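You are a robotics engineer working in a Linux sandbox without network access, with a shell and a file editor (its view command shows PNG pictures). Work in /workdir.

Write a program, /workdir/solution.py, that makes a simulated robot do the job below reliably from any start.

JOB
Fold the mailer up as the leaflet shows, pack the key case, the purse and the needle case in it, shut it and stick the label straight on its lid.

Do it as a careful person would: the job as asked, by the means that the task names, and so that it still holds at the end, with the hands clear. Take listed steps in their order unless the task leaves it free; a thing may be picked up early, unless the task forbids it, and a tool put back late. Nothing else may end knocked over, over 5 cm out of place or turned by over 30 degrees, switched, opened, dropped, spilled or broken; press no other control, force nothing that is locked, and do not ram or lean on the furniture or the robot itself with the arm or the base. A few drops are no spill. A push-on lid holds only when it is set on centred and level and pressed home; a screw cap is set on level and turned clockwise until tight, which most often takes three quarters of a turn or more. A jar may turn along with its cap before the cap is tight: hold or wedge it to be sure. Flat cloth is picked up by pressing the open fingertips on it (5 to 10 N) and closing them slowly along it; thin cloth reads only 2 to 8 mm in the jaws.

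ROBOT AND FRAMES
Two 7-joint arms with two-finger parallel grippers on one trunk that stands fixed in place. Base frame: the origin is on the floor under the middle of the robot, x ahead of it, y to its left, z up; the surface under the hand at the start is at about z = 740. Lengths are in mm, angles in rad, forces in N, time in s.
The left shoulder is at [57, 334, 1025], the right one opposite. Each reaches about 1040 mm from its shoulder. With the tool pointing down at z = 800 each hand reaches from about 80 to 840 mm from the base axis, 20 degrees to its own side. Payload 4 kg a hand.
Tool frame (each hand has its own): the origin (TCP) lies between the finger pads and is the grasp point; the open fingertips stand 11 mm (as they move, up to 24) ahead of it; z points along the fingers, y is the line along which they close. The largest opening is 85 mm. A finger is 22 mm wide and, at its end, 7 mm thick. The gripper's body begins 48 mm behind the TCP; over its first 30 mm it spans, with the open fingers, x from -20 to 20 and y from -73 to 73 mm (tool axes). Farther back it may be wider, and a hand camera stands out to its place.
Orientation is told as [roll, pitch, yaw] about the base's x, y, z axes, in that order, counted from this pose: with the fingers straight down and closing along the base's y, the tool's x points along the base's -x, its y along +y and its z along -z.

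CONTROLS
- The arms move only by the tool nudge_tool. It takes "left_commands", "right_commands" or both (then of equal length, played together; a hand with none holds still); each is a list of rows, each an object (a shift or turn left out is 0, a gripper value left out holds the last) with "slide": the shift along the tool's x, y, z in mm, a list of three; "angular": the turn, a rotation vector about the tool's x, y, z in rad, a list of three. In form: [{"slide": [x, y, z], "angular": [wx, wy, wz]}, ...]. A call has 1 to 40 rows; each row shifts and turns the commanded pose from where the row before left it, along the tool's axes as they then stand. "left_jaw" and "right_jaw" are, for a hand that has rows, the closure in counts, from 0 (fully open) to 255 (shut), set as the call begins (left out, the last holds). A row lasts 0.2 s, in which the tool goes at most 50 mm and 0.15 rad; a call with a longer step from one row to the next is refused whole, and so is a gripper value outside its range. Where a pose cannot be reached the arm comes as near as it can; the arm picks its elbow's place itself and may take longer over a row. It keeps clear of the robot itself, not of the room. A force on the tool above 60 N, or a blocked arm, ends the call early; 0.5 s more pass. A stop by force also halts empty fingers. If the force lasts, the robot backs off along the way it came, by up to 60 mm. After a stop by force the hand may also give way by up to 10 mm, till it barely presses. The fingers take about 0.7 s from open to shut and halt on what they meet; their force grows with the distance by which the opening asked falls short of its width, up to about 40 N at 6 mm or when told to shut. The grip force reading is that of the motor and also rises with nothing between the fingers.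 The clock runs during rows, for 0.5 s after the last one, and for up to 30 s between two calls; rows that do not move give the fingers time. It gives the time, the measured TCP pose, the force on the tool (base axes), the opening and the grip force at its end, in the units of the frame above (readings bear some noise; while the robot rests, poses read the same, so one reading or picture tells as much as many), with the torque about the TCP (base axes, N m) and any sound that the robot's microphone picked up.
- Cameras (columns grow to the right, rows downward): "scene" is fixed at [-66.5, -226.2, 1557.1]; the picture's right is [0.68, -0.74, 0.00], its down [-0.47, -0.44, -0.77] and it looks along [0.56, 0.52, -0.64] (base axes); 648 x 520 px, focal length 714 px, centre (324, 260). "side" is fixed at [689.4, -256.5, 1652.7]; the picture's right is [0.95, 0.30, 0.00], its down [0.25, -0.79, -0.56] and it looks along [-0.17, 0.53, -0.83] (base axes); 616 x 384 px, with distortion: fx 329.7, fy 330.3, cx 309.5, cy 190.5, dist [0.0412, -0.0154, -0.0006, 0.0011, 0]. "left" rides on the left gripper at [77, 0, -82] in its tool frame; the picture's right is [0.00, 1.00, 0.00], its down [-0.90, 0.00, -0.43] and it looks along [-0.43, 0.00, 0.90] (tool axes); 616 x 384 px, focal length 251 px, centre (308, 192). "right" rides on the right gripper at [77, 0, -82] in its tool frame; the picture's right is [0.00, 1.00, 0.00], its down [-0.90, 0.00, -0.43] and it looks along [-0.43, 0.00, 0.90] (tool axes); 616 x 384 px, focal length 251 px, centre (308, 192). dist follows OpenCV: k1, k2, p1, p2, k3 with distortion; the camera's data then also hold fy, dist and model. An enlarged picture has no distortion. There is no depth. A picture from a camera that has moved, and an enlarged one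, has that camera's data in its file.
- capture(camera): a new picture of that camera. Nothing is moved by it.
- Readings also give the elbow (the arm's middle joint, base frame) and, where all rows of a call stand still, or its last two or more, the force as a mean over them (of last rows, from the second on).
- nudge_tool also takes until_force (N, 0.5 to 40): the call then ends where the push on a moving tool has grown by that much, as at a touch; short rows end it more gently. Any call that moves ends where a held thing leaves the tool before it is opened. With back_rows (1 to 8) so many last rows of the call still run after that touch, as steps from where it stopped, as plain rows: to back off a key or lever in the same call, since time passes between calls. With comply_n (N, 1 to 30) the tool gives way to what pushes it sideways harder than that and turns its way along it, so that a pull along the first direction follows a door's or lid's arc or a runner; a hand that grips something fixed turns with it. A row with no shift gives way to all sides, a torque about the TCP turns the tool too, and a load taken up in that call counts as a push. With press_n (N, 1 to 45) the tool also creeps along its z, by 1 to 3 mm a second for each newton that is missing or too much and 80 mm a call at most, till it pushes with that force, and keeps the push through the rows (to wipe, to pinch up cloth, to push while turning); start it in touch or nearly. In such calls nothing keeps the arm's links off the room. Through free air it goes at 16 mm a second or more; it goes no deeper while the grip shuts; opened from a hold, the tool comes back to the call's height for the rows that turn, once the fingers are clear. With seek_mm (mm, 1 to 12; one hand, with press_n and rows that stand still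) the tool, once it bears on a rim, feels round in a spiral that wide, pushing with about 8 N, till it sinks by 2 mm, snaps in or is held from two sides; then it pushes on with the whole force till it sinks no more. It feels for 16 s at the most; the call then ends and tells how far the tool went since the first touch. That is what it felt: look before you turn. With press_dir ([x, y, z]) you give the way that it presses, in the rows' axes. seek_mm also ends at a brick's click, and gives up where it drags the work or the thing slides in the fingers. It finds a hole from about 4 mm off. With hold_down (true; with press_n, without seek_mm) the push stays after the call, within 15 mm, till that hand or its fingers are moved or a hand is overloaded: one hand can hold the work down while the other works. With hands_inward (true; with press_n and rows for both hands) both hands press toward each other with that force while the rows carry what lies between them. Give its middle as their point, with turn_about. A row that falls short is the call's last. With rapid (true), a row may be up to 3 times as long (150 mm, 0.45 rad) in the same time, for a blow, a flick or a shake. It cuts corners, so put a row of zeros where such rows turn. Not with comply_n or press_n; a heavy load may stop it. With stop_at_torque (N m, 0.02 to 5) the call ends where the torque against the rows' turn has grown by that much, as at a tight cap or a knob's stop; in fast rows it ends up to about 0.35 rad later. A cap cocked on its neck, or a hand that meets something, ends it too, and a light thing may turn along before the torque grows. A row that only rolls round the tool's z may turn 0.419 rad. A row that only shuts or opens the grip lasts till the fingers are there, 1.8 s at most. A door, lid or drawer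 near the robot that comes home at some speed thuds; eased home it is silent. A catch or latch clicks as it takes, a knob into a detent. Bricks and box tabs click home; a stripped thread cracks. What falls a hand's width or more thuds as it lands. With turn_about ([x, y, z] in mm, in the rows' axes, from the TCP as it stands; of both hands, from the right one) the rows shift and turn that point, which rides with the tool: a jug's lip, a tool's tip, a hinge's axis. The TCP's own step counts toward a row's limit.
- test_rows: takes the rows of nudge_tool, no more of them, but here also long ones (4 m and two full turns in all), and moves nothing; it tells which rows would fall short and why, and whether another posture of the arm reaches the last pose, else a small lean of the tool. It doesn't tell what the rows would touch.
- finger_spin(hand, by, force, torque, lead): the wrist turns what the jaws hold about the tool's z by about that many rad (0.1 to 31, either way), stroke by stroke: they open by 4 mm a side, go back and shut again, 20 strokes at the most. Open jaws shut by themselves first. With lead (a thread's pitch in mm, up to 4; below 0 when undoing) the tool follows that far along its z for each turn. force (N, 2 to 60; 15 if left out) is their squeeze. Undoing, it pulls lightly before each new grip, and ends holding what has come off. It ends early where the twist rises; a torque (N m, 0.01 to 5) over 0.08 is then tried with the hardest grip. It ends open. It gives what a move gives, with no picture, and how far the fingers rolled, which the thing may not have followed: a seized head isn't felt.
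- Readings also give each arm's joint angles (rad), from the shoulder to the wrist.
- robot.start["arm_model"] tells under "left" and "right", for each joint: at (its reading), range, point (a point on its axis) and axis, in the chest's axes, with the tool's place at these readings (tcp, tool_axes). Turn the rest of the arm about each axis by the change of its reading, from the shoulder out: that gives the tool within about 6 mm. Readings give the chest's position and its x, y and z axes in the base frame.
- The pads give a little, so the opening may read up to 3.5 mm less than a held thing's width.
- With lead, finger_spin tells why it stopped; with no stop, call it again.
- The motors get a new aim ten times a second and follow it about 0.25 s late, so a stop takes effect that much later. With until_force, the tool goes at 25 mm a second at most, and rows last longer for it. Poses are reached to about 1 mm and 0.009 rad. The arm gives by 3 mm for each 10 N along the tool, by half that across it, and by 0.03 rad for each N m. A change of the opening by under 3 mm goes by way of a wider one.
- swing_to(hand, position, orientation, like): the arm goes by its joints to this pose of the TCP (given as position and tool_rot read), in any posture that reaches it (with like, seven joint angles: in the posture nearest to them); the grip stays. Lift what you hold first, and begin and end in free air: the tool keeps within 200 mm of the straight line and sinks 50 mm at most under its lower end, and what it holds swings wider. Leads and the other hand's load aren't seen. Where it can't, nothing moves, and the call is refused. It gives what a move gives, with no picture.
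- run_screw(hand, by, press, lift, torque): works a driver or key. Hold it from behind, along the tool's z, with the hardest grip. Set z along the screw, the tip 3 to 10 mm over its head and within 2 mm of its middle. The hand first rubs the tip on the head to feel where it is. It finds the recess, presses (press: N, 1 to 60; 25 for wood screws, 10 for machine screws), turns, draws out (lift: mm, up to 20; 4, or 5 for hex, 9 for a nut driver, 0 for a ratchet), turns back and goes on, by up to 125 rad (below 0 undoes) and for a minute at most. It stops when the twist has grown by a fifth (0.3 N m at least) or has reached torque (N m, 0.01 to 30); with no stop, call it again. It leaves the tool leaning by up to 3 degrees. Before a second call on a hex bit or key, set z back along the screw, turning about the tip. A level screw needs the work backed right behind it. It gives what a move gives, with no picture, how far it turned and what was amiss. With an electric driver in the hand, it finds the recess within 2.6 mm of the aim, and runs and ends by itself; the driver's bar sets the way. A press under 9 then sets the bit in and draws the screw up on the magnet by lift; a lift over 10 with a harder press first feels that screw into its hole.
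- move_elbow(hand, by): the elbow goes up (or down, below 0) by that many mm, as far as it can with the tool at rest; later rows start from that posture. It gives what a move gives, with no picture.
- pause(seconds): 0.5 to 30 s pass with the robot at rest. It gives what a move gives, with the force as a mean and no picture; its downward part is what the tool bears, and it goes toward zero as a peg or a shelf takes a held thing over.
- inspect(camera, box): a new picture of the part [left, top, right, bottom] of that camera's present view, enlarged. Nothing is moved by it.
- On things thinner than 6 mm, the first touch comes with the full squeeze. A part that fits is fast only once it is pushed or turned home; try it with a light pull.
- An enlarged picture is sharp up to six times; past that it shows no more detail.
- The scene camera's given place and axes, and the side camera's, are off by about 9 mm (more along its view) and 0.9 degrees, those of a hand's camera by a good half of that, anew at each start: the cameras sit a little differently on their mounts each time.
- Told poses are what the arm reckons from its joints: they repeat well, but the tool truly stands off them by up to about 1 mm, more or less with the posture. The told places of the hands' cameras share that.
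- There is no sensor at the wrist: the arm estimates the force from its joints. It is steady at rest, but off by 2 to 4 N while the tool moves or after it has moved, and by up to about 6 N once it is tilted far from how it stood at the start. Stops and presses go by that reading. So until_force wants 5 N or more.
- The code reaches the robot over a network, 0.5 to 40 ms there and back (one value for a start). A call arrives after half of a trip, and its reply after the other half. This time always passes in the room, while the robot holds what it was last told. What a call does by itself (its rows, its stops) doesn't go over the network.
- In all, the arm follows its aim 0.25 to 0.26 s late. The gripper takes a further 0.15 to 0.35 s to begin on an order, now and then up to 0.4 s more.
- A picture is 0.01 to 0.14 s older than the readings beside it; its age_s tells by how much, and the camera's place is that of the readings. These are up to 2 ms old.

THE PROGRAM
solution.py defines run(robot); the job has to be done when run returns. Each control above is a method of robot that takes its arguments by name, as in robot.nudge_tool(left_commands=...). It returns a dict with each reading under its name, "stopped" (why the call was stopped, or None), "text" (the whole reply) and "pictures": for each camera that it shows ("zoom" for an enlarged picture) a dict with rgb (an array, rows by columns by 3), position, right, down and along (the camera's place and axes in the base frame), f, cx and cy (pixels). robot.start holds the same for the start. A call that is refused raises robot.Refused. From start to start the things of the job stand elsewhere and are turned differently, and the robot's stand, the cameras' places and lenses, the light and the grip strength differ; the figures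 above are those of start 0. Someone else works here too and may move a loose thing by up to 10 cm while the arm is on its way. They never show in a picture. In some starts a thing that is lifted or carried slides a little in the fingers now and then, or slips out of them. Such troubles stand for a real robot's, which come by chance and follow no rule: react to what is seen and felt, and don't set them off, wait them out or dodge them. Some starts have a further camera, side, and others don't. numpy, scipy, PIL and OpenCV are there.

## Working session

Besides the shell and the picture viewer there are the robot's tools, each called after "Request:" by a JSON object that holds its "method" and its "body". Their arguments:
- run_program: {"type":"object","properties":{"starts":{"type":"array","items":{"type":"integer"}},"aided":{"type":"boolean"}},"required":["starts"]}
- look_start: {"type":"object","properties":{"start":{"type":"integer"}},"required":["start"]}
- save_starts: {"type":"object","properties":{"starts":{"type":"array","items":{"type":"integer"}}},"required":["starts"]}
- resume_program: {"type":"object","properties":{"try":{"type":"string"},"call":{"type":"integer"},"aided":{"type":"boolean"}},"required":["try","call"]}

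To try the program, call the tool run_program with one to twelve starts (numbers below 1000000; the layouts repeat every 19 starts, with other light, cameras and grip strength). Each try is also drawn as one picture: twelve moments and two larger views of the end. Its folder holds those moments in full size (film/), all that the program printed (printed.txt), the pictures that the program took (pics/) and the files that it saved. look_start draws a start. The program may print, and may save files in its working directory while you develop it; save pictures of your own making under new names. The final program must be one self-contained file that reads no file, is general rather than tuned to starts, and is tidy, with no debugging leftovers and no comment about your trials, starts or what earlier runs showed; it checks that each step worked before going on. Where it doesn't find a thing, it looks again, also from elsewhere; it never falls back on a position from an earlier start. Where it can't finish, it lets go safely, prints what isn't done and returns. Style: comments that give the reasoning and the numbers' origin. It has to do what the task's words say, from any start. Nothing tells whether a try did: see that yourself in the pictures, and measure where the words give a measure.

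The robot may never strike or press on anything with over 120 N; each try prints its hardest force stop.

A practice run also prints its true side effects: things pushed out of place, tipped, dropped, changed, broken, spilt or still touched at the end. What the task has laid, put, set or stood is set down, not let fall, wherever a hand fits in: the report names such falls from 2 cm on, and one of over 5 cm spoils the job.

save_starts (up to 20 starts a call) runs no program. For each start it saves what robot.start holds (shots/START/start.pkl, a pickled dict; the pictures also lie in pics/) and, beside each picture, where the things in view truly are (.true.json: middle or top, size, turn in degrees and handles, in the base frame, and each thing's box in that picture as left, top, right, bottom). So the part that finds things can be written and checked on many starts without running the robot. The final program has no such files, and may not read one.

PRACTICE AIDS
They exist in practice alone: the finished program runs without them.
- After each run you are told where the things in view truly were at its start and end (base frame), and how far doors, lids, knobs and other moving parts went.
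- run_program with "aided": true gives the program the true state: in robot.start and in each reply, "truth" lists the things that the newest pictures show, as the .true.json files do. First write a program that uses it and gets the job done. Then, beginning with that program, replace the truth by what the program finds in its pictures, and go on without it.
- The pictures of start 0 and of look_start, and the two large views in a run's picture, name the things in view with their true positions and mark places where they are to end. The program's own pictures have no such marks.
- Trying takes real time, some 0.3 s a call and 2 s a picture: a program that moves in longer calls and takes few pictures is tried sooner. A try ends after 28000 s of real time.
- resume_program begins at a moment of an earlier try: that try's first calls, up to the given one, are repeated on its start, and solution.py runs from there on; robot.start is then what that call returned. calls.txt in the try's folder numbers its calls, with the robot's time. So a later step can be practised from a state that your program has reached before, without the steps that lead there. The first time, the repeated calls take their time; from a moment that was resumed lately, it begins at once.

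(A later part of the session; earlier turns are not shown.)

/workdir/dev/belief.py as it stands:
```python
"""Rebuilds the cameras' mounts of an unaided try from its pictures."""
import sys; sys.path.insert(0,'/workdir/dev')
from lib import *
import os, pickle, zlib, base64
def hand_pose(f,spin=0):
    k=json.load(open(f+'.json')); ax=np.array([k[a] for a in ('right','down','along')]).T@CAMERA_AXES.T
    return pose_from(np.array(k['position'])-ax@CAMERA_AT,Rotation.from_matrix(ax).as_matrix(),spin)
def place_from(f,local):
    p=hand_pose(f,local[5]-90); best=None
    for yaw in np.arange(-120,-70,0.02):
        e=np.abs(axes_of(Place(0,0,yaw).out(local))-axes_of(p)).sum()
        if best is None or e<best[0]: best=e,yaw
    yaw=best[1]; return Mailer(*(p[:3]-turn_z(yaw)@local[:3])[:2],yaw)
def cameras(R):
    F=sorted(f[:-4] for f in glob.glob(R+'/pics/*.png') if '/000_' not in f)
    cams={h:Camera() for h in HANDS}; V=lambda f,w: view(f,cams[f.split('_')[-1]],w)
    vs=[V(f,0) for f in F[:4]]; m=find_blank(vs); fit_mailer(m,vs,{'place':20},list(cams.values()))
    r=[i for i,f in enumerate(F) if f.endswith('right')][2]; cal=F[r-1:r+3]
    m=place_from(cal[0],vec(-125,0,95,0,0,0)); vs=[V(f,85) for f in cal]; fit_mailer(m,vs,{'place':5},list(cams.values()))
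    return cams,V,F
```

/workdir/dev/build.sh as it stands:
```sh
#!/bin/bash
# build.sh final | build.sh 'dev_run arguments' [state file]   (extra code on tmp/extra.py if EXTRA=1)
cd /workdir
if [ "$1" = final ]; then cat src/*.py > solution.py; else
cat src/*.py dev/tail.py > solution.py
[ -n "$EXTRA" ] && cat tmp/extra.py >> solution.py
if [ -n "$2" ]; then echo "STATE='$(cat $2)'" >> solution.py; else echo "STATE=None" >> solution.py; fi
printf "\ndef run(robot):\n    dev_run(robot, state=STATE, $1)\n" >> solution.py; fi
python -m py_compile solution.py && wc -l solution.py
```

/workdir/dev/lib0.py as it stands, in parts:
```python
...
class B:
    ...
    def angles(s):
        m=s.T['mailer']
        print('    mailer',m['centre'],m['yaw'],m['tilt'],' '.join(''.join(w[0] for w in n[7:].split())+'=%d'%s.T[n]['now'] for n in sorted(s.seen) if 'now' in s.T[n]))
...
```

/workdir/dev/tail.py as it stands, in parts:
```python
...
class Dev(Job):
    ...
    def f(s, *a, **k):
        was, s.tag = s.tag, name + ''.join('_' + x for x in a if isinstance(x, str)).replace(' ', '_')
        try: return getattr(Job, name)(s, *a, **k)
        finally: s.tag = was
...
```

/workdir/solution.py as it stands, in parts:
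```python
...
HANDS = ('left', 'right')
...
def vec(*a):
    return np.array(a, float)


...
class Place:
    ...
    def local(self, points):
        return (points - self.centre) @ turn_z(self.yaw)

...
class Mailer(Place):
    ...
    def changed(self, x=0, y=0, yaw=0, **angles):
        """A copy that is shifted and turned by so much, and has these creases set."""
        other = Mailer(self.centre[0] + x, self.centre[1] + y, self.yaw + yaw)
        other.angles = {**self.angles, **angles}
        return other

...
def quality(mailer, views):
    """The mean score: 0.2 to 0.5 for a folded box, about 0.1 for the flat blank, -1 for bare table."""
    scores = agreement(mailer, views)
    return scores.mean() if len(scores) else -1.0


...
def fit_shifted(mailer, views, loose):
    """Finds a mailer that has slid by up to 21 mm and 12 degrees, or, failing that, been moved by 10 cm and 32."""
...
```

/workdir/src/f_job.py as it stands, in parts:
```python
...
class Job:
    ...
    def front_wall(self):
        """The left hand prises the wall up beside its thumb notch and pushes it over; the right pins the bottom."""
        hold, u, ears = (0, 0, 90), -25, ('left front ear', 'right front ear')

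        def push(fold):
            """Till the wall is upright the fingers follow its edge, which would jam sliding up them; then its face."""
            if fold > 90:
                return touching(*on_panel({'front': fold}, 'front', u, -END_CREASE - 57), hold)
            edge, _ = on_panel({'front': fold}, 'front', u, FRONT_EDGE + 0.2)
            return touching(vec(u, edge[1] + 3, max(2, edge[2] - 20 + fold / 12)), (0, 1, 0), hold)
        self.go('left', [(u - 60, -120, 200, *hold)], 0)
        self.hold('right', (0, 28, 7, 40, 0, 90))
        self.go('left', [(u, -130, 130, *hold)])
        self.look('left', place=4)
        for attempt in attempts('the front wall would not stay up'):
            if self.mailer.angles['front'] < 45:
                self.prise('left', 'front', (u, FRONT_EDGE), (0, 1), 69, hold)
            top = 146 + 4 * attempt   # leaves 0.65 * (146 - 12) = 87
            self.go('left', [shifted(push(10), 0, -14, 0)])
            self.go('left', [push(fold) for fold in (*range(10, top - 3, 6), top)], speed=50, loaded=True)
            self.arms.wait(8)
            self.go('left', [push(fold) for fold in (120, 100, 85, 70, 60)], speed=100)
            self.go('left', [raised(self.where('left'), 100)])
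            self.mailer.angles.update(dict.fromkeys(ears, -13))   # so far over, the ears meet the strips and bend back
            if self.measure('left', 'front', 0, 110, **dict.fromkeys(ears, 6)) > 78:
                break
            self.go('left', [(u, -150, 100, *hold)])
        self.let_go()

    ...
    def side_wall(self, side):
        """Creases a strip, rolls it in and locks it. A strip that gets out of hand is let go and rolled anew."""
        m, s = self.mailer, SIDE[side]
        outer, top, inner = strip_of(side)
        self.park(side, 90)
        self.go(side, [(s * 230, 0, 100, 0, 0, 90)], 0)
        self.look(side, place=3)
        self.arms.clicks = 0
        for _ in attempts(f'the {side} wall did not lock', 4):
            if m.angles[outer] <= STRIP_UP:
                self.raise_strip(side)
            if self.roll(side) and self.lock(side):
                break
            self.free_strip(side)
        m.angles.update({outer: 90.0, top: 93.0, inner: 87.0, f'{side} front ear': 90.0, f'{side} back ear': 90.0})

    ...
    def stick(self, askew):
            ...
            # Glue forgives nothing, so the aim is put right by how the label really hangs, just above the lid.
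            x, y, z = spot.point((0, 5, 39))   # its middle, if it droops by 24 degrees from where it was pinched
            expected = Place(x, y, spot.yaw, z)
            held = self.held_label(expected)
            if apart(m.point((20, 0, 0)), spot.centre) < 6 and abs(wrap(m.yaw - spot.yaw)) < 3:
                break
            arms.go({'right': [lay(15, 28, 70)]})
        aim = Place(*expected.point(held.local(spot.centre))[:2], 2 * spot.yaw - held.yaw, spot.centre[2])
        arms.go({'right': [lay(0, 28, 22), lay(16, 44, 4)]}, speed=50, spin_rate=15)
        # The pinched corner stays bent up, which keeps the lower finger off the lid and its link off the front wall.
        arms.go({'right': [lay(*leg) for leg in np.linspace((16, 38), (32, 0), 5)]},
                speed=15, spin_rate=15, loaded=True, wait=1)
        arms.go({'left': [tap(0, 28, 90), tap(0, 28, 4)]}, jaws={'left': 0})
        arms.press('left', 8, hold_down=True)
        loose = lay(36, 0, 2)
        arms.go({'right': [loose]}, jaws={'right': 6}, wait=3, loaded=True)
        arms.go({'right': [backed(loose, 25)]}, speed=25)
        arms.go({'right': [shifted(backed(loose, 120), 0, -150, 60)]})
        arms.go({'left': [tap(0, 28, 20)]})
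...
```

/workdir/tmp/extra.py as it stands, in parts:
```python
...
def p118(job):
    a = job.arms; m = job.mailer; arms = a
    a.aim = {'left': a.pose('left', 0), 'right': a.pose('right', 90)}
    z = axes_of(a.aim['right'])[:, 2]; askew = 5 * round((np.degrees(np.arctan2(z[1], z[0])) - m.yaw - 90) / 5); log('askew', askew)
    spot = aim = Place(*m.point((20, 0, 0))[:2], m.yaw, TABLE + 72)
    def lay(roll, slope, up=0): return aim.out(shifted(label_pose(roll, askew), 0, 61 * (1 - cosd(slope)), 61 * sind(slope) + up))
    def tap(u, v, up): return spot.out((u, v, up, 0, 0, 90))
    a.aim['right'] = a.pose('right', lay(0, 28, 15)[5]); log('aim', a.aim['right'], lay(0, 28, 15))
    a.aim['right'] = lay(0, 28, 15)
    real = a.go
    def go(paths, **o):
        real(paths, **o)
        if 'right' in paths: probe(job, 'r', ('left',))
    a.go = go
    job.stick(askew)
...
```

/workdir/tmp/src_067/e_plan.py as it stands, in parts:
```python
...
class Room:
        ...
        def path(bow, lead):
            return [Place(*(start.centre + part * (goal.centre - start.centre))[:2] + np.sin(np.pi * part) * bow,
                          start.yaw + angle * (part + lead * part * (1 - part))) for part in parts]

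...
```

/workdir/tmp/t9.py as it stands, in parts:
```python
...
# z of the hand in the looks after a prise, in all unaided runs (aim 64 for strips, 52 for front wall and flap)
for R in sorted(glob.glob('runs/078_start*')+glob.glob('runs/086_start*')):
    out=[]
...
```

```bash
cd /workdir; sed -i 's/lay(16, 44, 4)/lay(12, 40, 4)/; s/np.linspace((16, 38), (32, 0), 5)/np.linspace((12, 34), (32, 0), 5)/' src/f_job.py; cat src/*.py dev/tail.py tmp/extra.py > solution.py; python -m py_compile solution.py; cat dev/lib.py | head -40; cat > tmp/t11.py <<'E'
import sys; sys.path.insert(0,'/workdir/dev')
from belief import *
shut=dict(front=86,back=90,lid=90,flap=88)
for s in HANDS: shut.update({s+' outer':90,s+' top':93,s+' inner':87,s+' front ear':90,s+' back ear':90,s+' wing':87})
import time
for R in sorted(glob.glob('runs/086_start*')+glob.glob('runs/078_start*')):
    cams,V,F=cameras(R)
    c=[f for f in F if f.endswith('left') and abs(hand_pose(f)[2]-925)<2.5 and np.hypot(*hand_pose(f)[3:5])<1.5][-1:]
    if not c or int(c[0].split('/')[-1][:3])<450: continue
    m=place_from(c[0],vec(15,50,185,0,0,90)); m.angles.update(shut); v=V(c[0],85); a=m.changed(); t=time.time(); fit_shifted(a,[v],{'place':2})
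    print(R[5:],c[0][-8:],m.local(a.centre)[:2],'%.1f q%.2f %.1fs'%(a.yaw-m.yaw,quality(a,[v]),time.time()-t))
E
timeout 500 python tmp/t11.py
```

```text
import json,glob,numpy as np,cv2,sys,time
exec(''.join(open(f).read() for f in sorted(glob.glob('/workdir/src/[a-e]_*.py'))))
np.set_printoptions(precision=1,suppress=True,linewidth=200)
def pic(f):
    c=json.load(open(f+'.json')); c['rgb']=np.ascontiguousarray(cv2.imread(f+'.png')[:,:,::-1]); return c
def view(f,cam,w=None):
    c=pic(f); v=View(c,cam,c.get('w',0) if w is None else w); v.rgb=c['rgb']; v.meta=c; return v
def true_pose(T):
    "blank pose from the hinges' pivots"
    t=T['mailer']; yaw=t['yaw']; P=[];Q=[]
    for n,(par,pt,way,_) in PANELS.items():
        k='mailer '+{'front':'front wall','back':'back wall','flap':'tuck flap'}.get(n,n.replace('outer','outer wall').replace('inner','inner wall').replace('top','wall top').replace('wing','lid wing'))
        if k in T and 'ear' not in n and 'wing' not in n and pt: P.append(pt);Q.append(T[k]['pivot'][:2])
    P=np.array(P+[(0,0)],float);Q=np.array(Q+[t['centre'][:2]]); p=P-P.mean(0);q=Q-Q.mean(0)
    a=np.degrees(np.arctan2((p[:,0]*q[:,1]-p[:,1]*q[:,0]).sum(),(p*q).sum())); return np.r_[Q.mean(0)-turn_z(a)[:2,:2]@P.mean(0),a]
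def draw(m,v,s=2):
    im=cv2.resize(v.rgb,None,fx=s,fy=s,interpolation=cv2.INTER_CUBIC); i,sh,ac,on=m.seen_edges(v.eye())
    for p,o in zip(v.pixels(m.rim()[i]+sh),on):
        if np.abs(p).max()<2000: cv2.circle(im,tuple(np.int32((p+.5)*s)),1,(255,0,255) if o else (0,255,0),-1)
    cs,_=cv2.findContours(np.uint8(cv2.resize(v.shown,None,fx=s,fy=s)<.5),0,1); cv2.drawContours(im,cs,-1,(255,255,0),1)
    return im
def sheet(ims,cols,name='/workdir/tmp/m.png'):
    ims=list(ims)+[0*ims[0]]*(-len(ims)%cols); cv2.imwrite(name,np.vstack([np.hstack(ims[i:i+cols]) for i in range(0,len(ims),cols)])[:,:,::-1])
078_start100 587_left [0.9 1.2] 0.1 q0.18 1.9s
078_start101 632_left [0.2 1.2] -0.6 q0.19 1.7s
078_start102 602_left [1.5 0.1] -0.8 q0.20 1.9s
078_start104 581_left [-1.1 -0.2] -0.0 q0.23 1.9s
078_start105 604_left [ 0.2 -1.6] 1.1 q0.22 1.7s
078_start107 593_left [0.2 0.4] 0.8 q0.25 1.9s
078_start108 627_left [ 0.8 -0.6] 0.4 q0.18 1.9s
078_start109 601_left [-1.3 -2.3] 0.2 q0.23 1.9s
078_start110 590_left [ 0.7 -0.9] -0.2 q0.24 1.8s
078_start111 575_left [0.2 0.2] -0.0 q0.25 1.6s
086_start112 549_left [0.2 1.1] -0.2 q0.18 1.5s
086_start113 573_left [0.5 1.8] 0.2 q0.19 1.7s
086_start114 571_left [ 1.3 -0.4] -0.2 q0.22 2.0s
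086_start115 597_left [0.1 0. ] -0.3 q0.19 1.9s
086_start116 592_left [-0.9 -3. ] -0.7 q0.21 1.9s
086_start117 628_left [ 1.3 -0.7] 0.3 q0.21 1.8s
086_start118 601_left [1.6 1.1] -0.0 q0.15 1.7s
086_start119 576_left [ 1.5 -0.2] 0.2 q0.20 1.9s
086_start120 605_left [-0.1  1.4] -0.6 q0.19 1.7s
086_start122 602_left [1.9 0.2] -0.4 q0.20 2.0s
086_start123 576_left [-1.6  0.3] 0.9 q0.21 1.9s
```

Request:
{"method": "resume_program", "body": {"try": "086_start118", "call": 546, "aided": true}}

```text
start 118: the program ran to its end; ended at 1012 s after 0 calls; force stops 0; side effects: or label is still touched; picture: runs/092_start118/film.png
truly, at the start (base frame, mm): mailer middle [593.0, 240.0, 741.0], turned -105.0 degrees; key case middle [422.0, 522.0, 748.0], turned 95.0 degrees; mailer inside top [597.0, 239.0, 743.0], turned -105.0 degrees; purse middle [479.0, 633.0, 749.0], turned 39.0 degrees; needle case middle [509.0, 483.0, 748.0], turned -123.0 degrees; label middle [727.0, -20.0, 815.0], turned -127.0 degrees; mailer right front ear middle [471.0, 145.0, 741.0], turned to -0.0 degrees (shut 90.0, open 0.0); mailer right inner wall middle [540.0, 39.0, 741.0], turned to 0.0 degrees (shut 90.0, open 0.0); mailer right wall top middle [550.0, 75.0, 741.0], turned to 0.0 degrees (shut 90.0, open 0.0); mailer right outer wall middle [560.0, 111.0, 741.0], turned to 0.0 degrees (shut 90.0, open 0.0); lid middle [30.0, 650.0, 1093.0], turned 0.0 degrees; button tin middle [30.0, 650.0, 1017.0], turned 0.0 degrees; mailer front wall middle [501.0, 264.0, 741.0], turned to 0.0 degrees (shut 90.0, open 0.0); top frame middle [465.0, -255.0, 761.0], turned -90.0 degrees; mailer left front ear middle [533.0, 383.0, 741.0], turned to -0.0 degrees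 (shut 90.0, open 0.0); mailer right back ear middle [654.0, 97.0, 741.0], turned to 0.0 degrees (shut 90.0, open 0.0)
truly, at the end (base frame, mm): mailer middle [605.0, 238.0, 741.0], turned -93.0 degrees; label middle [607.0, 221.0, 847.0], turned -95.0 degrees; mailer lid middle [605.0, 238.0, 808.0], turned to 91.1 degrees (shut 90.0, open 0.0); mailer tuck flap middle [546.0, 241.0, 775.0], turned to 88.5 degrees (shut 90.0, open 0.0); mailer front wall middle [541.0, 242.0, 776.0], turned to 85.6 degrees (shut 90.0, open 0.0); mailer left wall top middle [610.0, 333.0, 810.0], turned to 91.5 degrees (shut 90.0, open 0.0); mailer left front ear middle [574.0, 335.0, 777.0], turned to 89.5 degrees (shut 90.0, open 0.0); mailer left lid wing middle [610.0, 326.0, 782.0], turned to 88.1 degrees (shut 90.0, open 0.0); mailer left inner wall middle [610.0, 330.0, 776.0], turned to 88.8 degrees (shut 90.0, open 0.0); mailer right wall top middle [600.0, 143.0, 810.0], turned to 94.1 degrees (shut 90.0, open 0.0); mailer left outer wall middle [610.0, 337.0, 776.0], turned to 89.6 degrees (shut 90.0, open 0.0); mailer right lid wing middle [601.0, 151.0, 782.0], turned to 88.3 degrees (shut 90.0, open 0.0); mailer right front ear middle [563.0, 145.0, 777.0], turned to 89.5 degrees (shut 90.0, open 0.0); mailer back wall middle [666.0, 235.0, 776.0], turned to 91.1 degrees (shut 90.0, open 0.0); mailer right inner wall middle [600.0, 147.0, 776.0], turned to 86.1 degrees (shut 90.0, open 0.0); mailer right outer wall middle [600.0, 140.0, 776.0], turned to 89.6 degrees (shut 90.0, open 0.0)
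truly, parts that move: mailer right front ear turns from 90 (shut) to 0 (open) degrees: -0 at the start, -0 to 89.5 on the way, 89.5 at the end; mailer right inner wall turns from 90 (shut) to 0 (open) degrees: 0 at the start, 0 to 86.1 on the way, 86.1 at the end; mailer right wall top turns from 90 (shut) to 0 (open) degrees: 0 at the start, 0 to 94.1 on the way, 94.1 at the end; mailer right outer wall turns from 90 (shut) to 0 (open) degrees: 0 at the start, 0 to 89.6 on the way, 89.6 at the end; mailer front wall turns from 90 (shut) to 0 (open) degrees: 0 at the start, 0 to 85.6 on the way, 85.6 at the end; mailer left front ear turns from 90 (shut) to 0 (open) degrees: -0 at the start, -0 to 89.5 on the way, 89.5 at the end; mailer right back ear turns from 90 (shut) to 0 (open) degrees: 0 at the start, 0 to 0 on the way, 0 at the end; mailer lid turns from 90 (shut) to 0 (open) degrees: 91.1 at the start, 91.1 to 91.1 on the way, 91.1 at the end
```

```bash
cd /workdir; cut -c1-190 runs/092_start118/log.txt
```

```text
askew 30
aim [578.4 262.8 858.1 -78.8 -39.5 116.4] [579.1 264.3 856.4 -78.7 -39.4 116.6]
Traceback (most recent call last):
  File "solution.py", line 2528, in run
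    try: (p121 if n == 121 else p118)(job)
         ~~~~~~~~~~~~~~~~~~~~~~~~~~~~^^^^^
  File "solution.py", line 2523, in p118
    job.stick(askew)
    ~~~~~~~~~^^^^^^^
  File "solution.py", line 2421, in stick
    s.things('peeled', ['label']); log('askew', a)
    ~~~~~~~~^^^^^^^^^^^^^^^^^^^^^
  File "solution.py", line 2385, in things
    if t: log('#%d t%.0f %s %s true %s %s tilt %s err %s %.0f' % (s.spy.n, s.spy.t, what, n, t['centre'], t['yaw'], t['tilt'], p.centre[:2] - t['centre'][:2], wrap(p.yaw - t['yaw'], 180)))
                                                                                                                               ^^^^^^^^
AttributeError: 'NoneType' object has no attribute 'centre'
```

```bash
cd /workdir; sed -i 's/    a.go = go/    a.go = go; job.label = spot/' tmp/extra.py; cat src/*.py dev/tail.py tmp/extra.py > solution.py; python -m py_compile solution.py
```

```text
(no output)
```

Request:
{"method": "resume_program", "body": {"try": "086_start118", "call": 546, "aided": true}}

```text
start 118: the program ran to its end; ended at 1035 s after 9 calls; force stops 0; side effects: or label is still touched; picture: runs/093_start118/film.png
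truly, at the start (base frame, mm): mailer middle [593.0, 240.0, 741.0], turned -105.0 degrees; key case middle [422.0, 522.0, 748.0], turned 95.0 degrees; mailer inside top [597.0, 239.0, 743.0], turned -105.0 degrees; purse middle [479.0, 633.0, 749.0], turned 39.0 degrees; needle case middle [509.0, 483.0, 748.0], turned -123.0 degrees; label middle [727.0, -20.0, 815.0], turned -127.0 degrees; mailer right front ear middle [471.0, 145.0, 741.0], turned to -0.0 degrees (shut 90.0, open 0.0); mailer right inner wall middle [540.0, 39.0, 741.0], turned to 0.0 degrees (shut 90.0, open 0.0); mailer right wall top middle [550.0, 75.0, 741.0], turned to 0.0 degrees (shut 90.0, open 0.0); mailer right outer wall middle [560.0, 111.0, 741.0], turned to 0.0 degrees (shut 90.0, open 0.0); lid middle [30.0, 650.0, 1093.0], turned 0.0 degrees; button tin middle [30.0, 650.0, 1017.0], turned 0.0 degrees; mailer front wall middle [501.0, 264.0, 741.0], turned to 0.0 degrees (shut 90.0, open 0.0); top frame middle [465.0, -255.0, 761.0], turned -90.0 degrees; mailer left front ear middle [533.0, 383.0, 741.0], turned to -0.0 degrees (shut 90.0, open 0.0); mailer right back ear middle [654.0, 97.0, 741.0], turned to 0.0 degrees (shut 90.0, open 0.0)
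truly, at the end (base frame, mm): mailer middle [605.0, 238.0, 741.0], turned -93.0 degrees; label middle [607.0, 221.0, 847.0], turned -95.0 degrees; mailer lid middle [605.0, 238.0, 808.0], turned to 91.1 degrees (shut 90.0, open 0.0); mailer tuck flap middle [546.0, 241.0, 775.0], turned to 88.5 degrees (shut 90.0, open 0.0); mailer front wall middle [541.0, 242.0, 776.0], turned to 85.6 degrees (shut 90.0, open 0.0); mailer left wall top middle [610.0, 333.0, 810.0], turned to 91.5 degrees (shut 90.0, open 0.0); mailer left front ear middle [574.0, 335.0, 777.0], turned to 89.5 degrees (shut 90.0, open 0.0); mailer left lid wing middle [610.0, 326.0, 782.0], turned to 88.1 degrees (shut 90.0, open 0.0); mailer left inner wall middle [610.0, 330.0, 776.0], turned to 88.8 degrees (shut 90.0, open 0.0); mailer right wall top middle [600.0, 143.0, 810.0], turned to 94.1 degrees (shut 90.0, open 0.0); mailer left outer wall middle [610.0, 337.0, 776.0], turned to 89.6 degrees (shut 90.0, open 0.0); mailer right lid wing middle [601.0, 151.0, 782.0], turned to 88.3 degrees (shut 90.0, open 0.0); mailer right front ear middle [563.0, 145.0, 777.0], turned to 89.5 degrees (shut 90.0, open 0.0); mailer back wall middle [666.0, 235.0, 776.0], turned to 91.1 degrees (shut 90.0, open 0.0); mailer right inner wall middle [600.0, 147.0, 776.0], turned to 86.1 degrees (shut 90.0, open 0.0); mailer right outer wall middle [600.0, 140.0, 776.0], turned to 89.6 degrees (shut 90.0, open 0.0)
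truly, parts that move: mailer right front ear turns from 90 (shut) to 0 (open) degrees: -0 at the start, -0 to 89.5 on the way, 89.5 at the end; mailer right inner wall turns from 90 (shut) to 0 (open) degrees: 0 at the start, 0 to 86.1 on the way, 86.1 at the end; mailer right wall top turns from 90 (shut) to 0 (open) degrees: 0 at the start, 0 to 94.1 on the way, 94.1 at the end; mailer right outer wall turns from 90 (shut) to 0 (open) degrees: 0 at the start, 0 to 89.6 on the way, 89.6 at the end; mailer front wall turns from 90 (shut) to 0 (open) degrees: 0 at the start, 0 to 85.6 on the way, 85.6 at the end; mailer left front ear turns from 90 (shut) to 0 (open) degrees: -0 at the start, -0 to 89.5 on the way, 89.5 at the end; mailer right back ear turns from 90 (shut) to 0 (open) degrees: 0 at the start, 0 to 0 on the way, 0 at the end; mailer lid turns from 90 (shut) to 0 (open) degrees: 91.1 at the start, 91.1 to 91.1 on the way, 91.1 at the end
```

```bash
cd /workdir; cut -c1-190 runs/093_start118/log.txt
```

```text
askew 30
aim [578.4 262.8 858.1 -78.8 -39.5 116.4] [579.1 264.3 856.4 -78.7 -39.4 116.6]
#0 t0 peeled label true [607.0, 221.0, 847.0] -95.0 tilt 23 err [-4.6  0.3] 2
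askew (30,)
label on lid [ 17.1   3.1 107. ] yaw -2.0 tilt 23 [825.0, 868.0]
Traceback (most recent call last):
  File "solution.py", line 2528, in run
    try: (p121 if n == 121 else p118)(job)
         ~~~~~~~~~~~~~~~~~~~~~~~~~~~~^^^^^
  File "solution.py", line 2523, in p118
    job.stick(askew)
    ~~~~~~~~~^^^^^^^
  File "solution.py", line 2422, in stick
    try: super().stick(*a)
         ~~~~~~~~~~~~~^^^^
  File "solution.py", line 2193, in stick
    self.look('left')
    ~~~~~~~~~^^^^^^^^
  File "solution.py", line 2364, in look
    super().look(*a, **k); s.report(('look', a, k), [n for n in k if n in PANELS])
    ~~~~~~~~~~~~^^^^^^^^^
  File "solution.py", line 1358, in look
    for attempt in attempts('the mailer was lost from sight'):
                   ~~~~~~~~^^^^^^^^^^^^^^^^^^^^^^^^^^^^^^^^^^
  File "solution.py", line 40, in attempts
    raise Failed(failure)
<run_path>.Failed: the mailer was lost from sight
```

```bash
cd /workdir; python - <<'E'
s=open('tmp/extra.py').read()
s=s.replace("    a.go = go; job.label = spot","""    a.go = go; job.label = spot
    m.angles.update(front=86, back=90, lid=90, flap=88)
    for s in HANDS: m.angles.update({s+' outer':90,s+' top':93,s+' inner':87,s+' front ear':90,s+' back ear':90,s+' wing':87})""")
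open('tmp/extra.py','w').write(s)
E
cat src/*.py dev/tail.py tmp/extra.py > solution.py; python -m py_compile solution.py; tail -28 tmp/extra.py | cut -c1-160
```

```text
        push = (idle - a.force(hand)) @ m.way(inward)
        bite += np.clip((13 - push) * 0.6, -1, 4); log('push %.1f bite %.1f' % (push, bite))
        job.go(hand, [at(z, bite) for z in np.arange(1 + min(dz, 1), 13)], speed=30, loaded=True); L('rise')
        job.go(hand, [at(12, -5), raised(at(0, -12), 25)], speed=60)
def p118(job):
    a = job.arms; m = job.mailer; arms = a
    a.aim = {'left': a.pose('left', 0), 'right': a.pose('right', 90)}
    z = axes_of(a.aim['right'])[:, 2]; askew = 5 * round((np.degrees(np.arctan2(z[1], z[0])) - m.yaw - 90) / 5); log('askew', askew)
    spot = aim = Place(*m.point((20, 0, 0))[:2], m.yaw, TABLE + 72)
    def lay(roll, slope, up=0): return aim.out(shifted(label_pose(roll, askew), 0, 61 * (1 - cosd(slope)), 61 * sind(slope) + up))
    def tap(u, v, up): return spot.out((u, v, up, 0, 0, 90))
    a.aim['right'] = a.pose('right', lay(0, 28, 15)[5]); log('aim', a.aim['right'], lay(0, 28, 15))
    a.aim['right'] = lay(0, 28, 15)
    real = a.go
    def go(paths, **o):
        real(paths, **o)
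        if 'right' in paths: probe(job, 'r', ('left',))
    a.go = go; job.label = spot
    m.angles.update(front=86, back=90, lid=90, flap=88)
    for s in HANDS: m.angles.update({s+' outer':90,s+' top':93,s+' inner':87,s+' front ear':90,s+' back ear':90,s+' wing':87})
    job.stick(askew)
def run(robot):
    spy = Spy(robot); job = Dev(spy); n = 121 if robot.start['left_grip_width'] < 10 else 118
    job.mailer = Mailer(*B[n]['c'][:2], B[n]['yaw'])
    for h in HANDS: job.cameras[h].mount, job.cameras[h].table = B[n]['cams'][h]
    try: (p121 if n == 121 else p118)(job)
    except Exception: log(traceback.format_exc())
    finally: pickle.dump(job.records, open('records.pkl', 'wb')); pickle.dump(spy.trace, open('trace.pkl', 'wb'))
```

Request:
{"method": "resume_program", "body": {"try": "086_start118", "call": 546, "aided": true}}

```text
start 118: the program ran to its end; ended at 1072 s after 48 calls; force stops 0; side effects: none; picture: runs/094_start118/film.png
truly, at the start (base frame, mm): mailer middle [593.0, 240.0, 741.0], turned -105.0 degrees; key case middle [422.0, 522.0, 748.0], turned 95.0 degrees; mailer inside top [597.0, 239.0, 743.0], turned -105.0 degrees; purse middle [479.0, 633.0, 749.0], turned 39.0 degrees; needle case middle [509.0, 483.0, 748.0], turned -123.0 degrees; label middle [727.0, -20.0, 815.0], turned -127.0 degrees; mailer right front ear middle [471.0, 145.0, 741.0], turned to -0.0 degrees (shut 90.0, open 0.0); mailer right inner wall middle [540.0, 39.0, 741.0], turned to 0.0 degrees (shut 90.0, open 0.0); mailer right wall top middle [550.0, 75.0, 741.0], turned to 0.0 degrees (shut 90.0, open 0.0); mailer right outer wall middle [560.0, 111.0, 741.0], turned to 0.0 degrees (shut 90.0, open 0.0); lid middle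 [30.0, 650.0, 1093.0], turned 0.0 degrees; button tin middle [30.0, 650.0, 1017.0], turned 0.0 degrees; mailer front wall middle [501.0, 264.0, 741.0], turned to 0.0 degrees (shut 90.0, open 0.0); top frame middle [465.0, -255.0, 761.0], turned -90.0 degrees; mailer left front ear middle [533.0, 383.0, 741.0], turned to -0.0 degrees (shut 90.0, open 0.0); mailer right back ear middle [654.0, 97.0, 741.0], turned to 0.0 degrees (shut 90.0, open 0.0)
truly, at the end (base frame, mm): mailer middle [606.0, 238.0, 741.0], turned -93.0 degrees; label middle [607.0, 219.0, 810.0], turned -93.0 degrees; mailer lid middle [606.0, 238.0, 808.0], turned to 91.4 degrees (shut 90.0, open 0.0); mailer left wall top middle [610.0, 333.0, 810.0], turned to 91.2 degrees (shut 90.0, open 0.0); mailer front wall middle [542.0, 241.0, 776.0], turned to 85.6 degrees (shut 90.0, open 0.0); mailer tuck flap middle [547.0, 241.0, 775.0], turned to 88.1 degrees (shut 90.0, open 0.0); mailer right wall top middle [601.0, 143.0, 810.0], turned to 93.9 degrees (shut 90.0, open 0.0); mailer left lid wing middle [611.0, 326.0, 782.0], turned to 88.1 degrees (shut 90.0, open 0.0); mailer left front ear middle [574.0, 335.0, 777.0], turned to 89.5 degrees (shut 90.0, open 0.0); mailer left inner wall middle [610.0, 330.0, 776.0], turned to 89.2 degrees (shut 90.0, open 0.0); mailer right lid wing middle [602.0, 150.0, 782.0], turned to 88.2 degrees (shut 90.0, open 0.0); mailer right front ear middle [564.0, 145.0, 777.0], turned to 89.5 degrees (shut 90.0, open 0.0); mailer left outer wall middle [611.0, 336.0, 776.0], turned to 89.6 degrees (shut 90.0, open 0.0); mailer right inner wall middle [601.0, 146.0, 776.0], turned to 86.5 degrees (shut 90.0, open 0.0); mailer back wall middle [666.0, 235.0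, 776.0], turned to 90.8 degrees (shut 90.0, open 0.0); mailer right outer wall middle [600.0, 140.0, 776.0], turned to 89.6 degrees (shut 90.0, open 0.0)
truly, parts that move: mailer right front ear turns from 90 (shut) to 0 (open) degrees: -0 at the start, -0 to 89.5 on the way, 89.5 at the end; mailer right inner wall turns from 90 (shut) to 0 (open) degrees: 0 at the start, 0 to 86.5 on the way, 86.5 at the end; mailer right wall top turns from 90 (shut) to 0 (open) degrees: 0 at the start, 0 to 94.1 on the way, 93.9 at the end; mailer right outer wall turns from 90 (shut) to 0 (open) degrees: 0 at the start, 0 to 89.6 on the way, 89.6 at the end; mailer front wall turns from 90 (shut) to 0 (open) degrees: 0 at the start, 0 to 85.6 on the way, 85.6 at the end; mailer left front ear turns from 90 (shut) to 0 (open) degrees: -0 at the start, -0 to 89.5 on the way, 89.5 at the end; mailer right back ear turns from 90 (shut) to 0 (open) degrees: 0 at the start, 0 to 0 on the way, 0 at the end; mailer lid turns from 90 (shut) to 0 (open) degrees: 91.1 at the start, 91 to 91.4 on the way, 91.4 at the end
```

```bash
cd /workdir; cut -c1-190 runs/094_start118/log.txt
```

```text
askew 30
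aim [578.4 262.8 858.1 -78.8 -39.5 116.4] [579.1 264.3 856.4 -78.7 -39.4 116.6]
#0 t0 peeled label true [607.0, 221.0, 847.0] -95.0 tilt 23 err [-4.6  0.3] 2
askew (30,)
#3 t1016  look at [605 238] -93 err [-0.1 -0.7] -0.2 | q0.25 
r t1019.5 (array([604.8, 238.2]), '-93.0') tilt 0 {'ro': 90, 'rt': 94, 'ri': 86, 'rw': 88} ([607.0, 218.0, 853.0], -95.0, 25, [830.0, 876.0])
     r right [-20.1 -26.8 125.5  44.5 -75.8 210.2] aim [-20.1 -26.8 125.5] F [-1.2  0.   3.9] w 0.4 [0.69, 1.36, -0.68, 1.6, 2.82, 1.55, -0.88]
held label: seen [-0.2 -1.5  1. ] 2.0 true [0.1 0.  3. ] -0.8 tilt 24
r t1027.0 (array([604.8, 238.2]), '-93.0') tilt 0 {'ro': 90, 'rt': 94, 'ri': 86, 'rw': 88} ([616.0, 217.0, 841.0], -98.0, 32, [813.0, 869.0])
     r right [-22.9 -14.5 118.2  37.2 -68.4 202.7] aim [-22.9 -14.5 118.2] F [-0.3 -1.5  2.3] w 0.4 [0.64, 1.31, -0.8, 1.58, 2.66, 1.4, -0.83]
r t1030.7 (array([604.8, 238.2]), '-93.0') tilt 0 {'ro': 90, 'rt': 94, 'ri': 86, 'rw': 88} ([606.0, 219.0, 820.0], -93.0, 4, [810.0, 830.0])
     r right [-24.3 -27.8  82.7  33.4 -50.9 195.3] aim [-23.9 -27.4  82.1] F [-0.2 -0.1  2.4] w 0.4 [0.53, 1.27, -0.95, 1.56, 2.43, 1.13, -0.77]
r t1034.7 (array([605., 238.]), '-92.9') tilt 0 {'ro': 90, 'rt': 94, 'ri': 86, 'rw': 88} ([606.0, 219.0, 820.0], -93.0, 1, [810.0, 830.0])
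     r right [-24.1 -27.4  85.6  32.4 -47.4 194. ] aim [-23.9 -26.7  85.1] F [-0.8 -0.   1.6] w 6.8 [0.51, 1.25, -0.98, 1.54, 2.34, 1.07, -0.72]
r t1036.2 (array([605., 238.]), '-92.9') tilt 0 {'ro': 90, 'rt': 94, 'ri': 86, 'rw': 88} ([606.0, 219.0, 811.0], -93.0, 1, [809.0, 813.0])
     r right [-12.  -44.4  99.1  32.4 -47.3 194. ] aim [-11.9 -44.1  98.6] F [0.3 0.5 1.3] w 6.8 [0.49, 1.22, -1.0, 1.61, 2.33, 1.12, -0.74]
r t1037.9 (array([605., 238.]), '-92.9') tilt 0 {'ro': 90, 'rt': 94, 'ri': 86, 'rw': 88} ([606.0, 219.0, 811.0], -93.0, 0, [809.0, 813.0])
     r right [ 182.8 -101.8  209.9   32.6  -47.3  194.2] aim [ 183.1 -101.6  209.6] F [-2.  -0.1  1.5] w 6.8 [0.09, 0.81, -1.23, 2.23, 2.21, 1.15, -0.9]
label on lid [18.9  2.4 70. ] yaw 0.1 tilt 2 [808.0, 812.0]
```

```bash
cd /workdir; dev/build.sh final; rm -rf tmp/src_095; cp -r src tmp/src_095; awk 'length>120' solution.py | wc -l; python -m pyflakes solution.py 2>&1 | head -3
```

```text
2269 solution.py
0
python3.13: No module named pyflakes
```

Request:
{"method": "run_program", "body": {"starts": [124,125,126,127,128,129,130,131,132,133,134,135]}}

```text
start 124: the program ran to its end; ended at 1074 s after 589 calls; force stops 1, the hardest at 60 N; side effects: none; picture: runs/095_start124/film.png
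truly, at the start (base frame, mm): mailer middle [451.0, 184.0, 741.0], turned -98.0 degrees; key case middle [347.0, 659.0, 748.0], turned 16.0 degrees; mailer inside top [455.0, 184.0, 743.0], turned -98.0 degrees; purse middle [343.0, 552.0, 749.0], turned 100.0 degrees; needle case middle [603.0, 603.0, 748.0], turned 92.0 degrees; label middle [672.0, -25.0, 815.0], turned -119.0 degrees; mailer right front ear middle [341.0, 76.0, 741.0], turned to -0.0 degrees (shut 90.0, open 0.0); mailer right outer wall middle [434.0, 52.0, 741.0], turned to 0.0 degrees (shut 90.0, open 0.0); mailer right wall top middle [429.0, 15.0, 741.0], turned to 0.0 degrees (shut 90.0, open 0.0); mailer right inner wall middle [424.0, -22.0, 741.0], turned to 0.0 degrees (shut 90.0, open 0.0); mailer right back ear middle [529.0, 50.0, 741.0], turned to 0.0 degrees (shut 90.0, open 0.0); mailer front wall middle [357.0, 197.0, 741.0], turned to 0.0 degrees (shut 90.0, open 0.0); mailer back wall middle [547.0, 171.0, 741.0], turned to -0.0 degrees (shut 90.0, open 0.0); leather gusset middle [543.0, -203.0, 805.0], turned -90.0 degrees; mailer right lid wing middle [626.0, 47.0, 741.0], turned to 0.0 degrees (shut 90.0, open 0.0); mailer left inner wall middle [479.0, 391.0, 741.0], turned to 0.0 degrees (shut 90.0, open 0.0)
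truly, at the end (base frame, mm): mailer middle [604.0, 237.0, 741.0], turned -93.0 degrees; key case middle [599.0, 236.0, 751.0], turned 178.0 degrees; mailer inside top [608.0, 236.0, 743.0], turned -93.0 degrees; purse middle [601.0, 235.0, 769.0], turned 177.0 degrees; needle case middle [609.0, 235.0, 786.0], turned -2.0 degrees; label middle [606.0, 215.0, 810.0], turned -92.0 degrees; mailer right wall top middle [599.0, 142.0, 810.0], turned to 93.2 degrees (shut 90.0, open 0.0); mailer left wall top middle [609.0, 332.0, 810.0], turned to 92.0 degrees (shut 90.0, open 0.0); mailer right front ear middle [562.0, 144.0, 777.0], turned to 89.5 degrees (shut 90.0, open 0.0); mailer right outer wall middle [598.0, 138.0, 776.0], turned to 89.6 degrees (shut 90.0, open 0.0); mailer right lid wing middle [600.0, 149.0, 782.0], turned to 88.1 degrees (shut 90.0, open 0.0); mailer right inner wall middle [599.0, 145.0, 776.0], turned to 87.2 degrees (shut 90.0, open 0.0); mailer left front ear middle [573.0, 334.0, 777.0], turned to 89.5 degrees (shut 90.0, open 0.0); mailer left lid wing middle [610.0, 324.0, 782.0], turned to 88.5 degrees (shut 90.0, open 0.0); mailer left outer wall middle [610.0, 335.0, 776.0], turned to 89.6 degrees (shut 90.0, open 0.0); mailer left inner wall middle [609.0, 328.0, 776.0], turned to 88.0 degrees (shut 90.0, open 0.0)
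truly, parts that move: mailer right front ear turns from 90 (shut) to 0 (open) degrees: -0 at the start, -16.5 to 148.3 on the way, 89.5 at the end; mailer right outer wall turns from 90 (shut) to 0 (open) degrees: 0 at the start, -0.1 to 90.5 on the way, 89.6 at the end; mailer right wall top turns from 90 (shut) to 0 (open) degrees: 0 at the start, -0.7 to 94.4 on the way, 93.2 at the end; mailer right inner wall turns from 90 (shut) to 0 (open) degrees: 0 at the start, 0 to 137.9 on the way, 87.2 at the end; mailer right back ear turns from 90 (shut) to 0 (open) degrees: 0 at the start, -23 to 150.7 on the way, 89.6 at the end; mailer front wall turns from 90 (shut) to 0 (open) degrees: 0 at the start, 0 to 142.4 on the way, 85.5 at the end; mailer back wall turns from 90 (shut) to 0 (open) degrees: -0 at the start, -0.1 to 146.1 on the way, 90.9 at the end; mailer right lid wing turns from 90 (shut) to 0 (open) degrees: 0 at the start, 0 to 96 on the way, 88.1 at the end
The mailer is folded, packed, shut and labelled.

start 125: the program ran to its end; ended at 1079 s after 597 calls; force stops 0; side effects: none; picture: runs/095_start125/film.png
truly, at the start (base frame, mm): mailer middle [419.0, 266.0, 741.0], turned -86.0 degrees; key case middle [367.0, 606.0, 748.0], turned -110.0 degrees; mailer inside top [423.0, 267.0, 743.0], turned -86.0 degrees; purse middle [513.0, 533.0, 749.0], turned 77.0 degrees; needle case middle [553.0, 711.0, 748.0], turned -39.0 degrees; label middle [641.0, -2.0, 815.0], turned -107.0 degrees; mailer right inner wall middle [433.0, 59.0, 741.0], turned to 0.0 degrees (shut 90.0, open 0.0); mailer right wall top middle [430.0, 96.0, 741.0], turned to 0.0 degrees (shut 90.0, open 0.0); mailer right front ear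 middle [333.0, 138.0, 741.0], turned to -0.0 degrees (shut 90.0, open 0.0); mailer right outer wall middle [428.0, 134.0, 741.0], turned to 0.0 degrees (shut 90.0, open 0.0); mailer left inner wall middle [406.0, 474.0, 741.0], turned to 0.0 degrees (shut 90.0, open 0.0); mailer right back ear middle [522.0, 150.0, 741.0], turned to 0.0 degrees (shut 90.0, open 0.0); leather gusset middle [543.0, -153.0, 805.0], turned -90.0 degrees; mailer left wall top middle [409.0, 437.0, 741.0], turned to 0.0 degrees (shut 90.0, open 0.0); pocket wall middle [484.0, -205.0, 805.0], turned -90.0 degrees; mailer front wall middle [324.0, 260.0, 741.0], turned to 0.0 degrees (shut 90.0, open 0.0)
truly, at the end (base frame, mm): mailer middle [605.0, 235.0, 741.0], turned -92.0 degrees; key case middle [600.0, 234.0, 751.0], turned -1.0 degrees; mailer inside top [609.0, 235.0, 743.0], turned -92.0 degrees; purse middle [602.0, 235.0, 769.0], turned -2.0 degrees; needle case middle [612.0, 235.0, 786.0], turned -3.0 degrees; label middle [607.0, 214.0, 810.0], turned -92.0 degrees; mailer right wall top middle [601.0, 140.0, 810.0], turned to 93.6 degrees (shut 90.0, open 0.0); mailer left wall top middle [608.0, 330.0, 810.0], turned to 92.1 degrees (shut 90.0, open 0.0); mailer right front ear middle [565.0, 141.0, 777.0], turned to 89.5 degrees (shut 90.0, open 0.0); mailer right lid wing middle [603.0, 147.0, 782.0], turned to 88.1 degrees (shut 90.0, open 0.0); mailer right outer wall middle [601.0, 137.0, 776.0], turned to 89.6 degrees (shut 90.0, open 0.0); mailer right inner wall middle [601.0, 143.0, 776.0], turned to 86.7 degrees (shut 90.0, open 0.0); mailer left front ear middle [572.0, 331.0, 777.0], turned to 89.5 degrees (shut 90.0, open 0.0); mailer left lid wing middle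 [610.0, 323.0, 782.0], turned to 88.1 degrees (shut 90.0, open 0.0); mailer left outer wall middle [608.0, 333.0, 776.0], turned to 89.6 degrees (shut 90.0, open 0.0); mailer left inner wall middle [608.0, 327.0, 776.0], turned to 88.2 degrees (shut 90.0, open 0.0)
truly, parts that move: mailer right inner wall turns from 90 (shut) to 0 (open) degrees: 0 at the start, 0 to 137.3 on the way, 86.7 at the end; mailer right wall top turns from 90 (shut) to 0 (open) degrees: 0 at the start, -0.6 to 94.2 on the way, 93.6 at the end; mailer right front ear turns from 90 (shut) to 0 (open) degrees: -0 at the start, -17.9 to 146.5 on the way, 89.5 at the end; mailer right outer wall turns from 90 (shut) to 0 (open) degrees: 0 at the start, -0.1 to 90.5 on the way, 89.6 at the end; mailer left inner wall turns from 90 (shut) to 0 (open) degrees: 0 at the start, 0 to 135.7 on the way, 88.2 at the end; mailer right back ear turns from 90 (shut) to 0 (open) degrees: 0 at the start, -22 to 153.3 on the way, 89.6 at the end; mailer left wall top turns from 90 (shut) to 0 (open) degrees: 0 at the start, -0.6 to 94.6 on the way, 92.1 at the end; mailer front wall turns from 90 (shut) to 0 (open) degrees: 0 at the start, 0 to 142.9 on the way, 85.4 at the end
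The mailer is folded, packed, shut and labelled.

start 126: the program ran to its end; ended at 1040 s after 559 calls; force stops 0; side effects: none; picture: runs/095_start126/film.png
truly, at the start (base frame, mm): mailer middle [516.0, 251.0, 741.0], turned -89.0 degrees; key case middle [454.0, 633.0, 748.0], turned 70.0 degrees; mailer inside top [520.0, 251.0, 743.0], turned -89.0 degrees; purse middle [682.0, 603.0, 749.0], turned 159.0 degrees; needle case middle [645.0, 478.0, 748.0], turned 106.0 degrees; label middle [651.0, 0.0, 815.0], turned -75.0 degrees; mailer right front ear middle [425.0, 126.0, 741.0], turned to -0.0 degrees (shut 90.0, open 0.0); mailer right inner wall middle [521.0, 43.0, 741.0], turned to 0.0 degrees (shut 90.0, open 0.0); mailer right wall top middle [521.0, 80.0, 741.0], turned to 0.0 degrees (shut 90.0, open 0.0); mailer right outer wall middle [520.0, 118.0, 741.0], turned to 0.0 degrees (shut 90.0, open 0.0); mailer left inner wall middle [511.0, 459.0, 741.0], turned to 0.0 degrees (shut 90.0, open 0.0); mailer left wall top middle [512.0, 421.0, 741.0], turned to 0.0 degrees (shut 90.0, open 0.0); mailer front wall middle [421.0, 248.0, 741.0], turned to 0.0 degrees (shut 90.0, open 0.0); mailer left front ear middle [419.0, 371.0, 741.0], turned to -0.0 degrees (shut 90.0, open 0.0); mailer left outer wall middle [513.0, 384.0, 741.0], turned to 0.0 degrees (shut 90.0, open 0.0); top frame middle [465.0, -205.0, 761.0], turned -90.0 degrees
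truly, at the end (base frame, mm): mailer middle [603.0, 236.0, 741.0], turned -93.0 degrees; key case middle [596.0, 235.0, 751.0], turned -4.0 degrees; mailer inside top [607.0, 236.0, 743.0], turned -93.0 degrees; purse middle [600.0, 236.0, 769.0], turned 176.0 degrees; needle case middle [611.0, 234.0, 786.0], turned -1.0 degrees; label middle [603.0, 215.0, 810.0], turned -93.0 degrees; mailer right wall top middle [598.0, 141.0, 810.0], turned to 92.9 degrees (shut 90.0, open 0.0); mailer right front ear middle [562.0, 142.0, 777.0], turned to 89.5 degrees (shut 90.0, open 0.0); mailer left wall top middle [607.0, 331.0, 810.0], turned to 93.1 degrees (shut 90.0, open 0.0); mailer right lid wing middle [600.0, 148.0, 782.0], turned to 88.1 degrees (shut 90.0, open 0.0); mailer right outer wall middle [598.0, 137.0, 776.0], turned to 89.6 degrees (shut 90.0, open 0.0); mailer right inner wall middle [599.0, 144.0, 776.0], turned to 87.5 degrees (shut 90.0, open 0.0); mailer front wall middle [539.0, 239.0, 776.0], turned to 85.4 degrees (shut 90.0, open 0.0); mailer tuck flap middle [544.0, 238.0, 775.0], turned to 88.4 degrees (shut 90.0, open 0.0); mailer left front ear middle [571.0, 332.0, 777.0], turned to 89.5 degrees (shut 90.0, open 0.0); mailer lid middle [603.0, 236.0, 808.0], turned to 91.2 degrees (shut 90.0, open 0.0)
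truly, parts that move: mailer right front ear turns from 90 (shut) to 0 (open) degrees: -0 at the start, -18.2 to 148.6 on the way, 89.5 at the end; mailer right inner wall turns from 90 (shut) to 0 (open) degrees: 0 at the start, 0 to 137.7 on the way, 87.5 at the end; mailer right wall top turns from 90 (shut) to 0 (open) degrees: 0 at the start, -0.5 to 94.4 on the way, 92.9 at the end; mailer right outer wall turns from 90 (shut) to 0 (open) degrees: 0 at the start, -0.1 to 90.7 on the way, 89.6 at the end; mailer left inner wall turns from 90 (shut) to 0 (open) degrees: 0 at the start, 0 to 135.4 on the way, 87.2 at the end; mailer left wall top turns from 90 (shut) to 0 (open) degrees: 0 at the start, -0.9 to 94.3 on the way, 93.1 at the end; mailer front wall turns from 90 (shut) to 0 (open) degrees: 0 at the start, 0 to 143.1 on the way, 85.4 at the end; mailer left front ear turns from 90 (shut) to 0 (open) degrees: -0 at the start, -18.2 to 148.4 on the way, 89.5 at the end
The mailer is folded, packed, shut and labelled.

start 127: the program ran to its end; ended at 1087 s after 597 calls; force stops 0; side effects: none; picture: runs/095_start127/film.png
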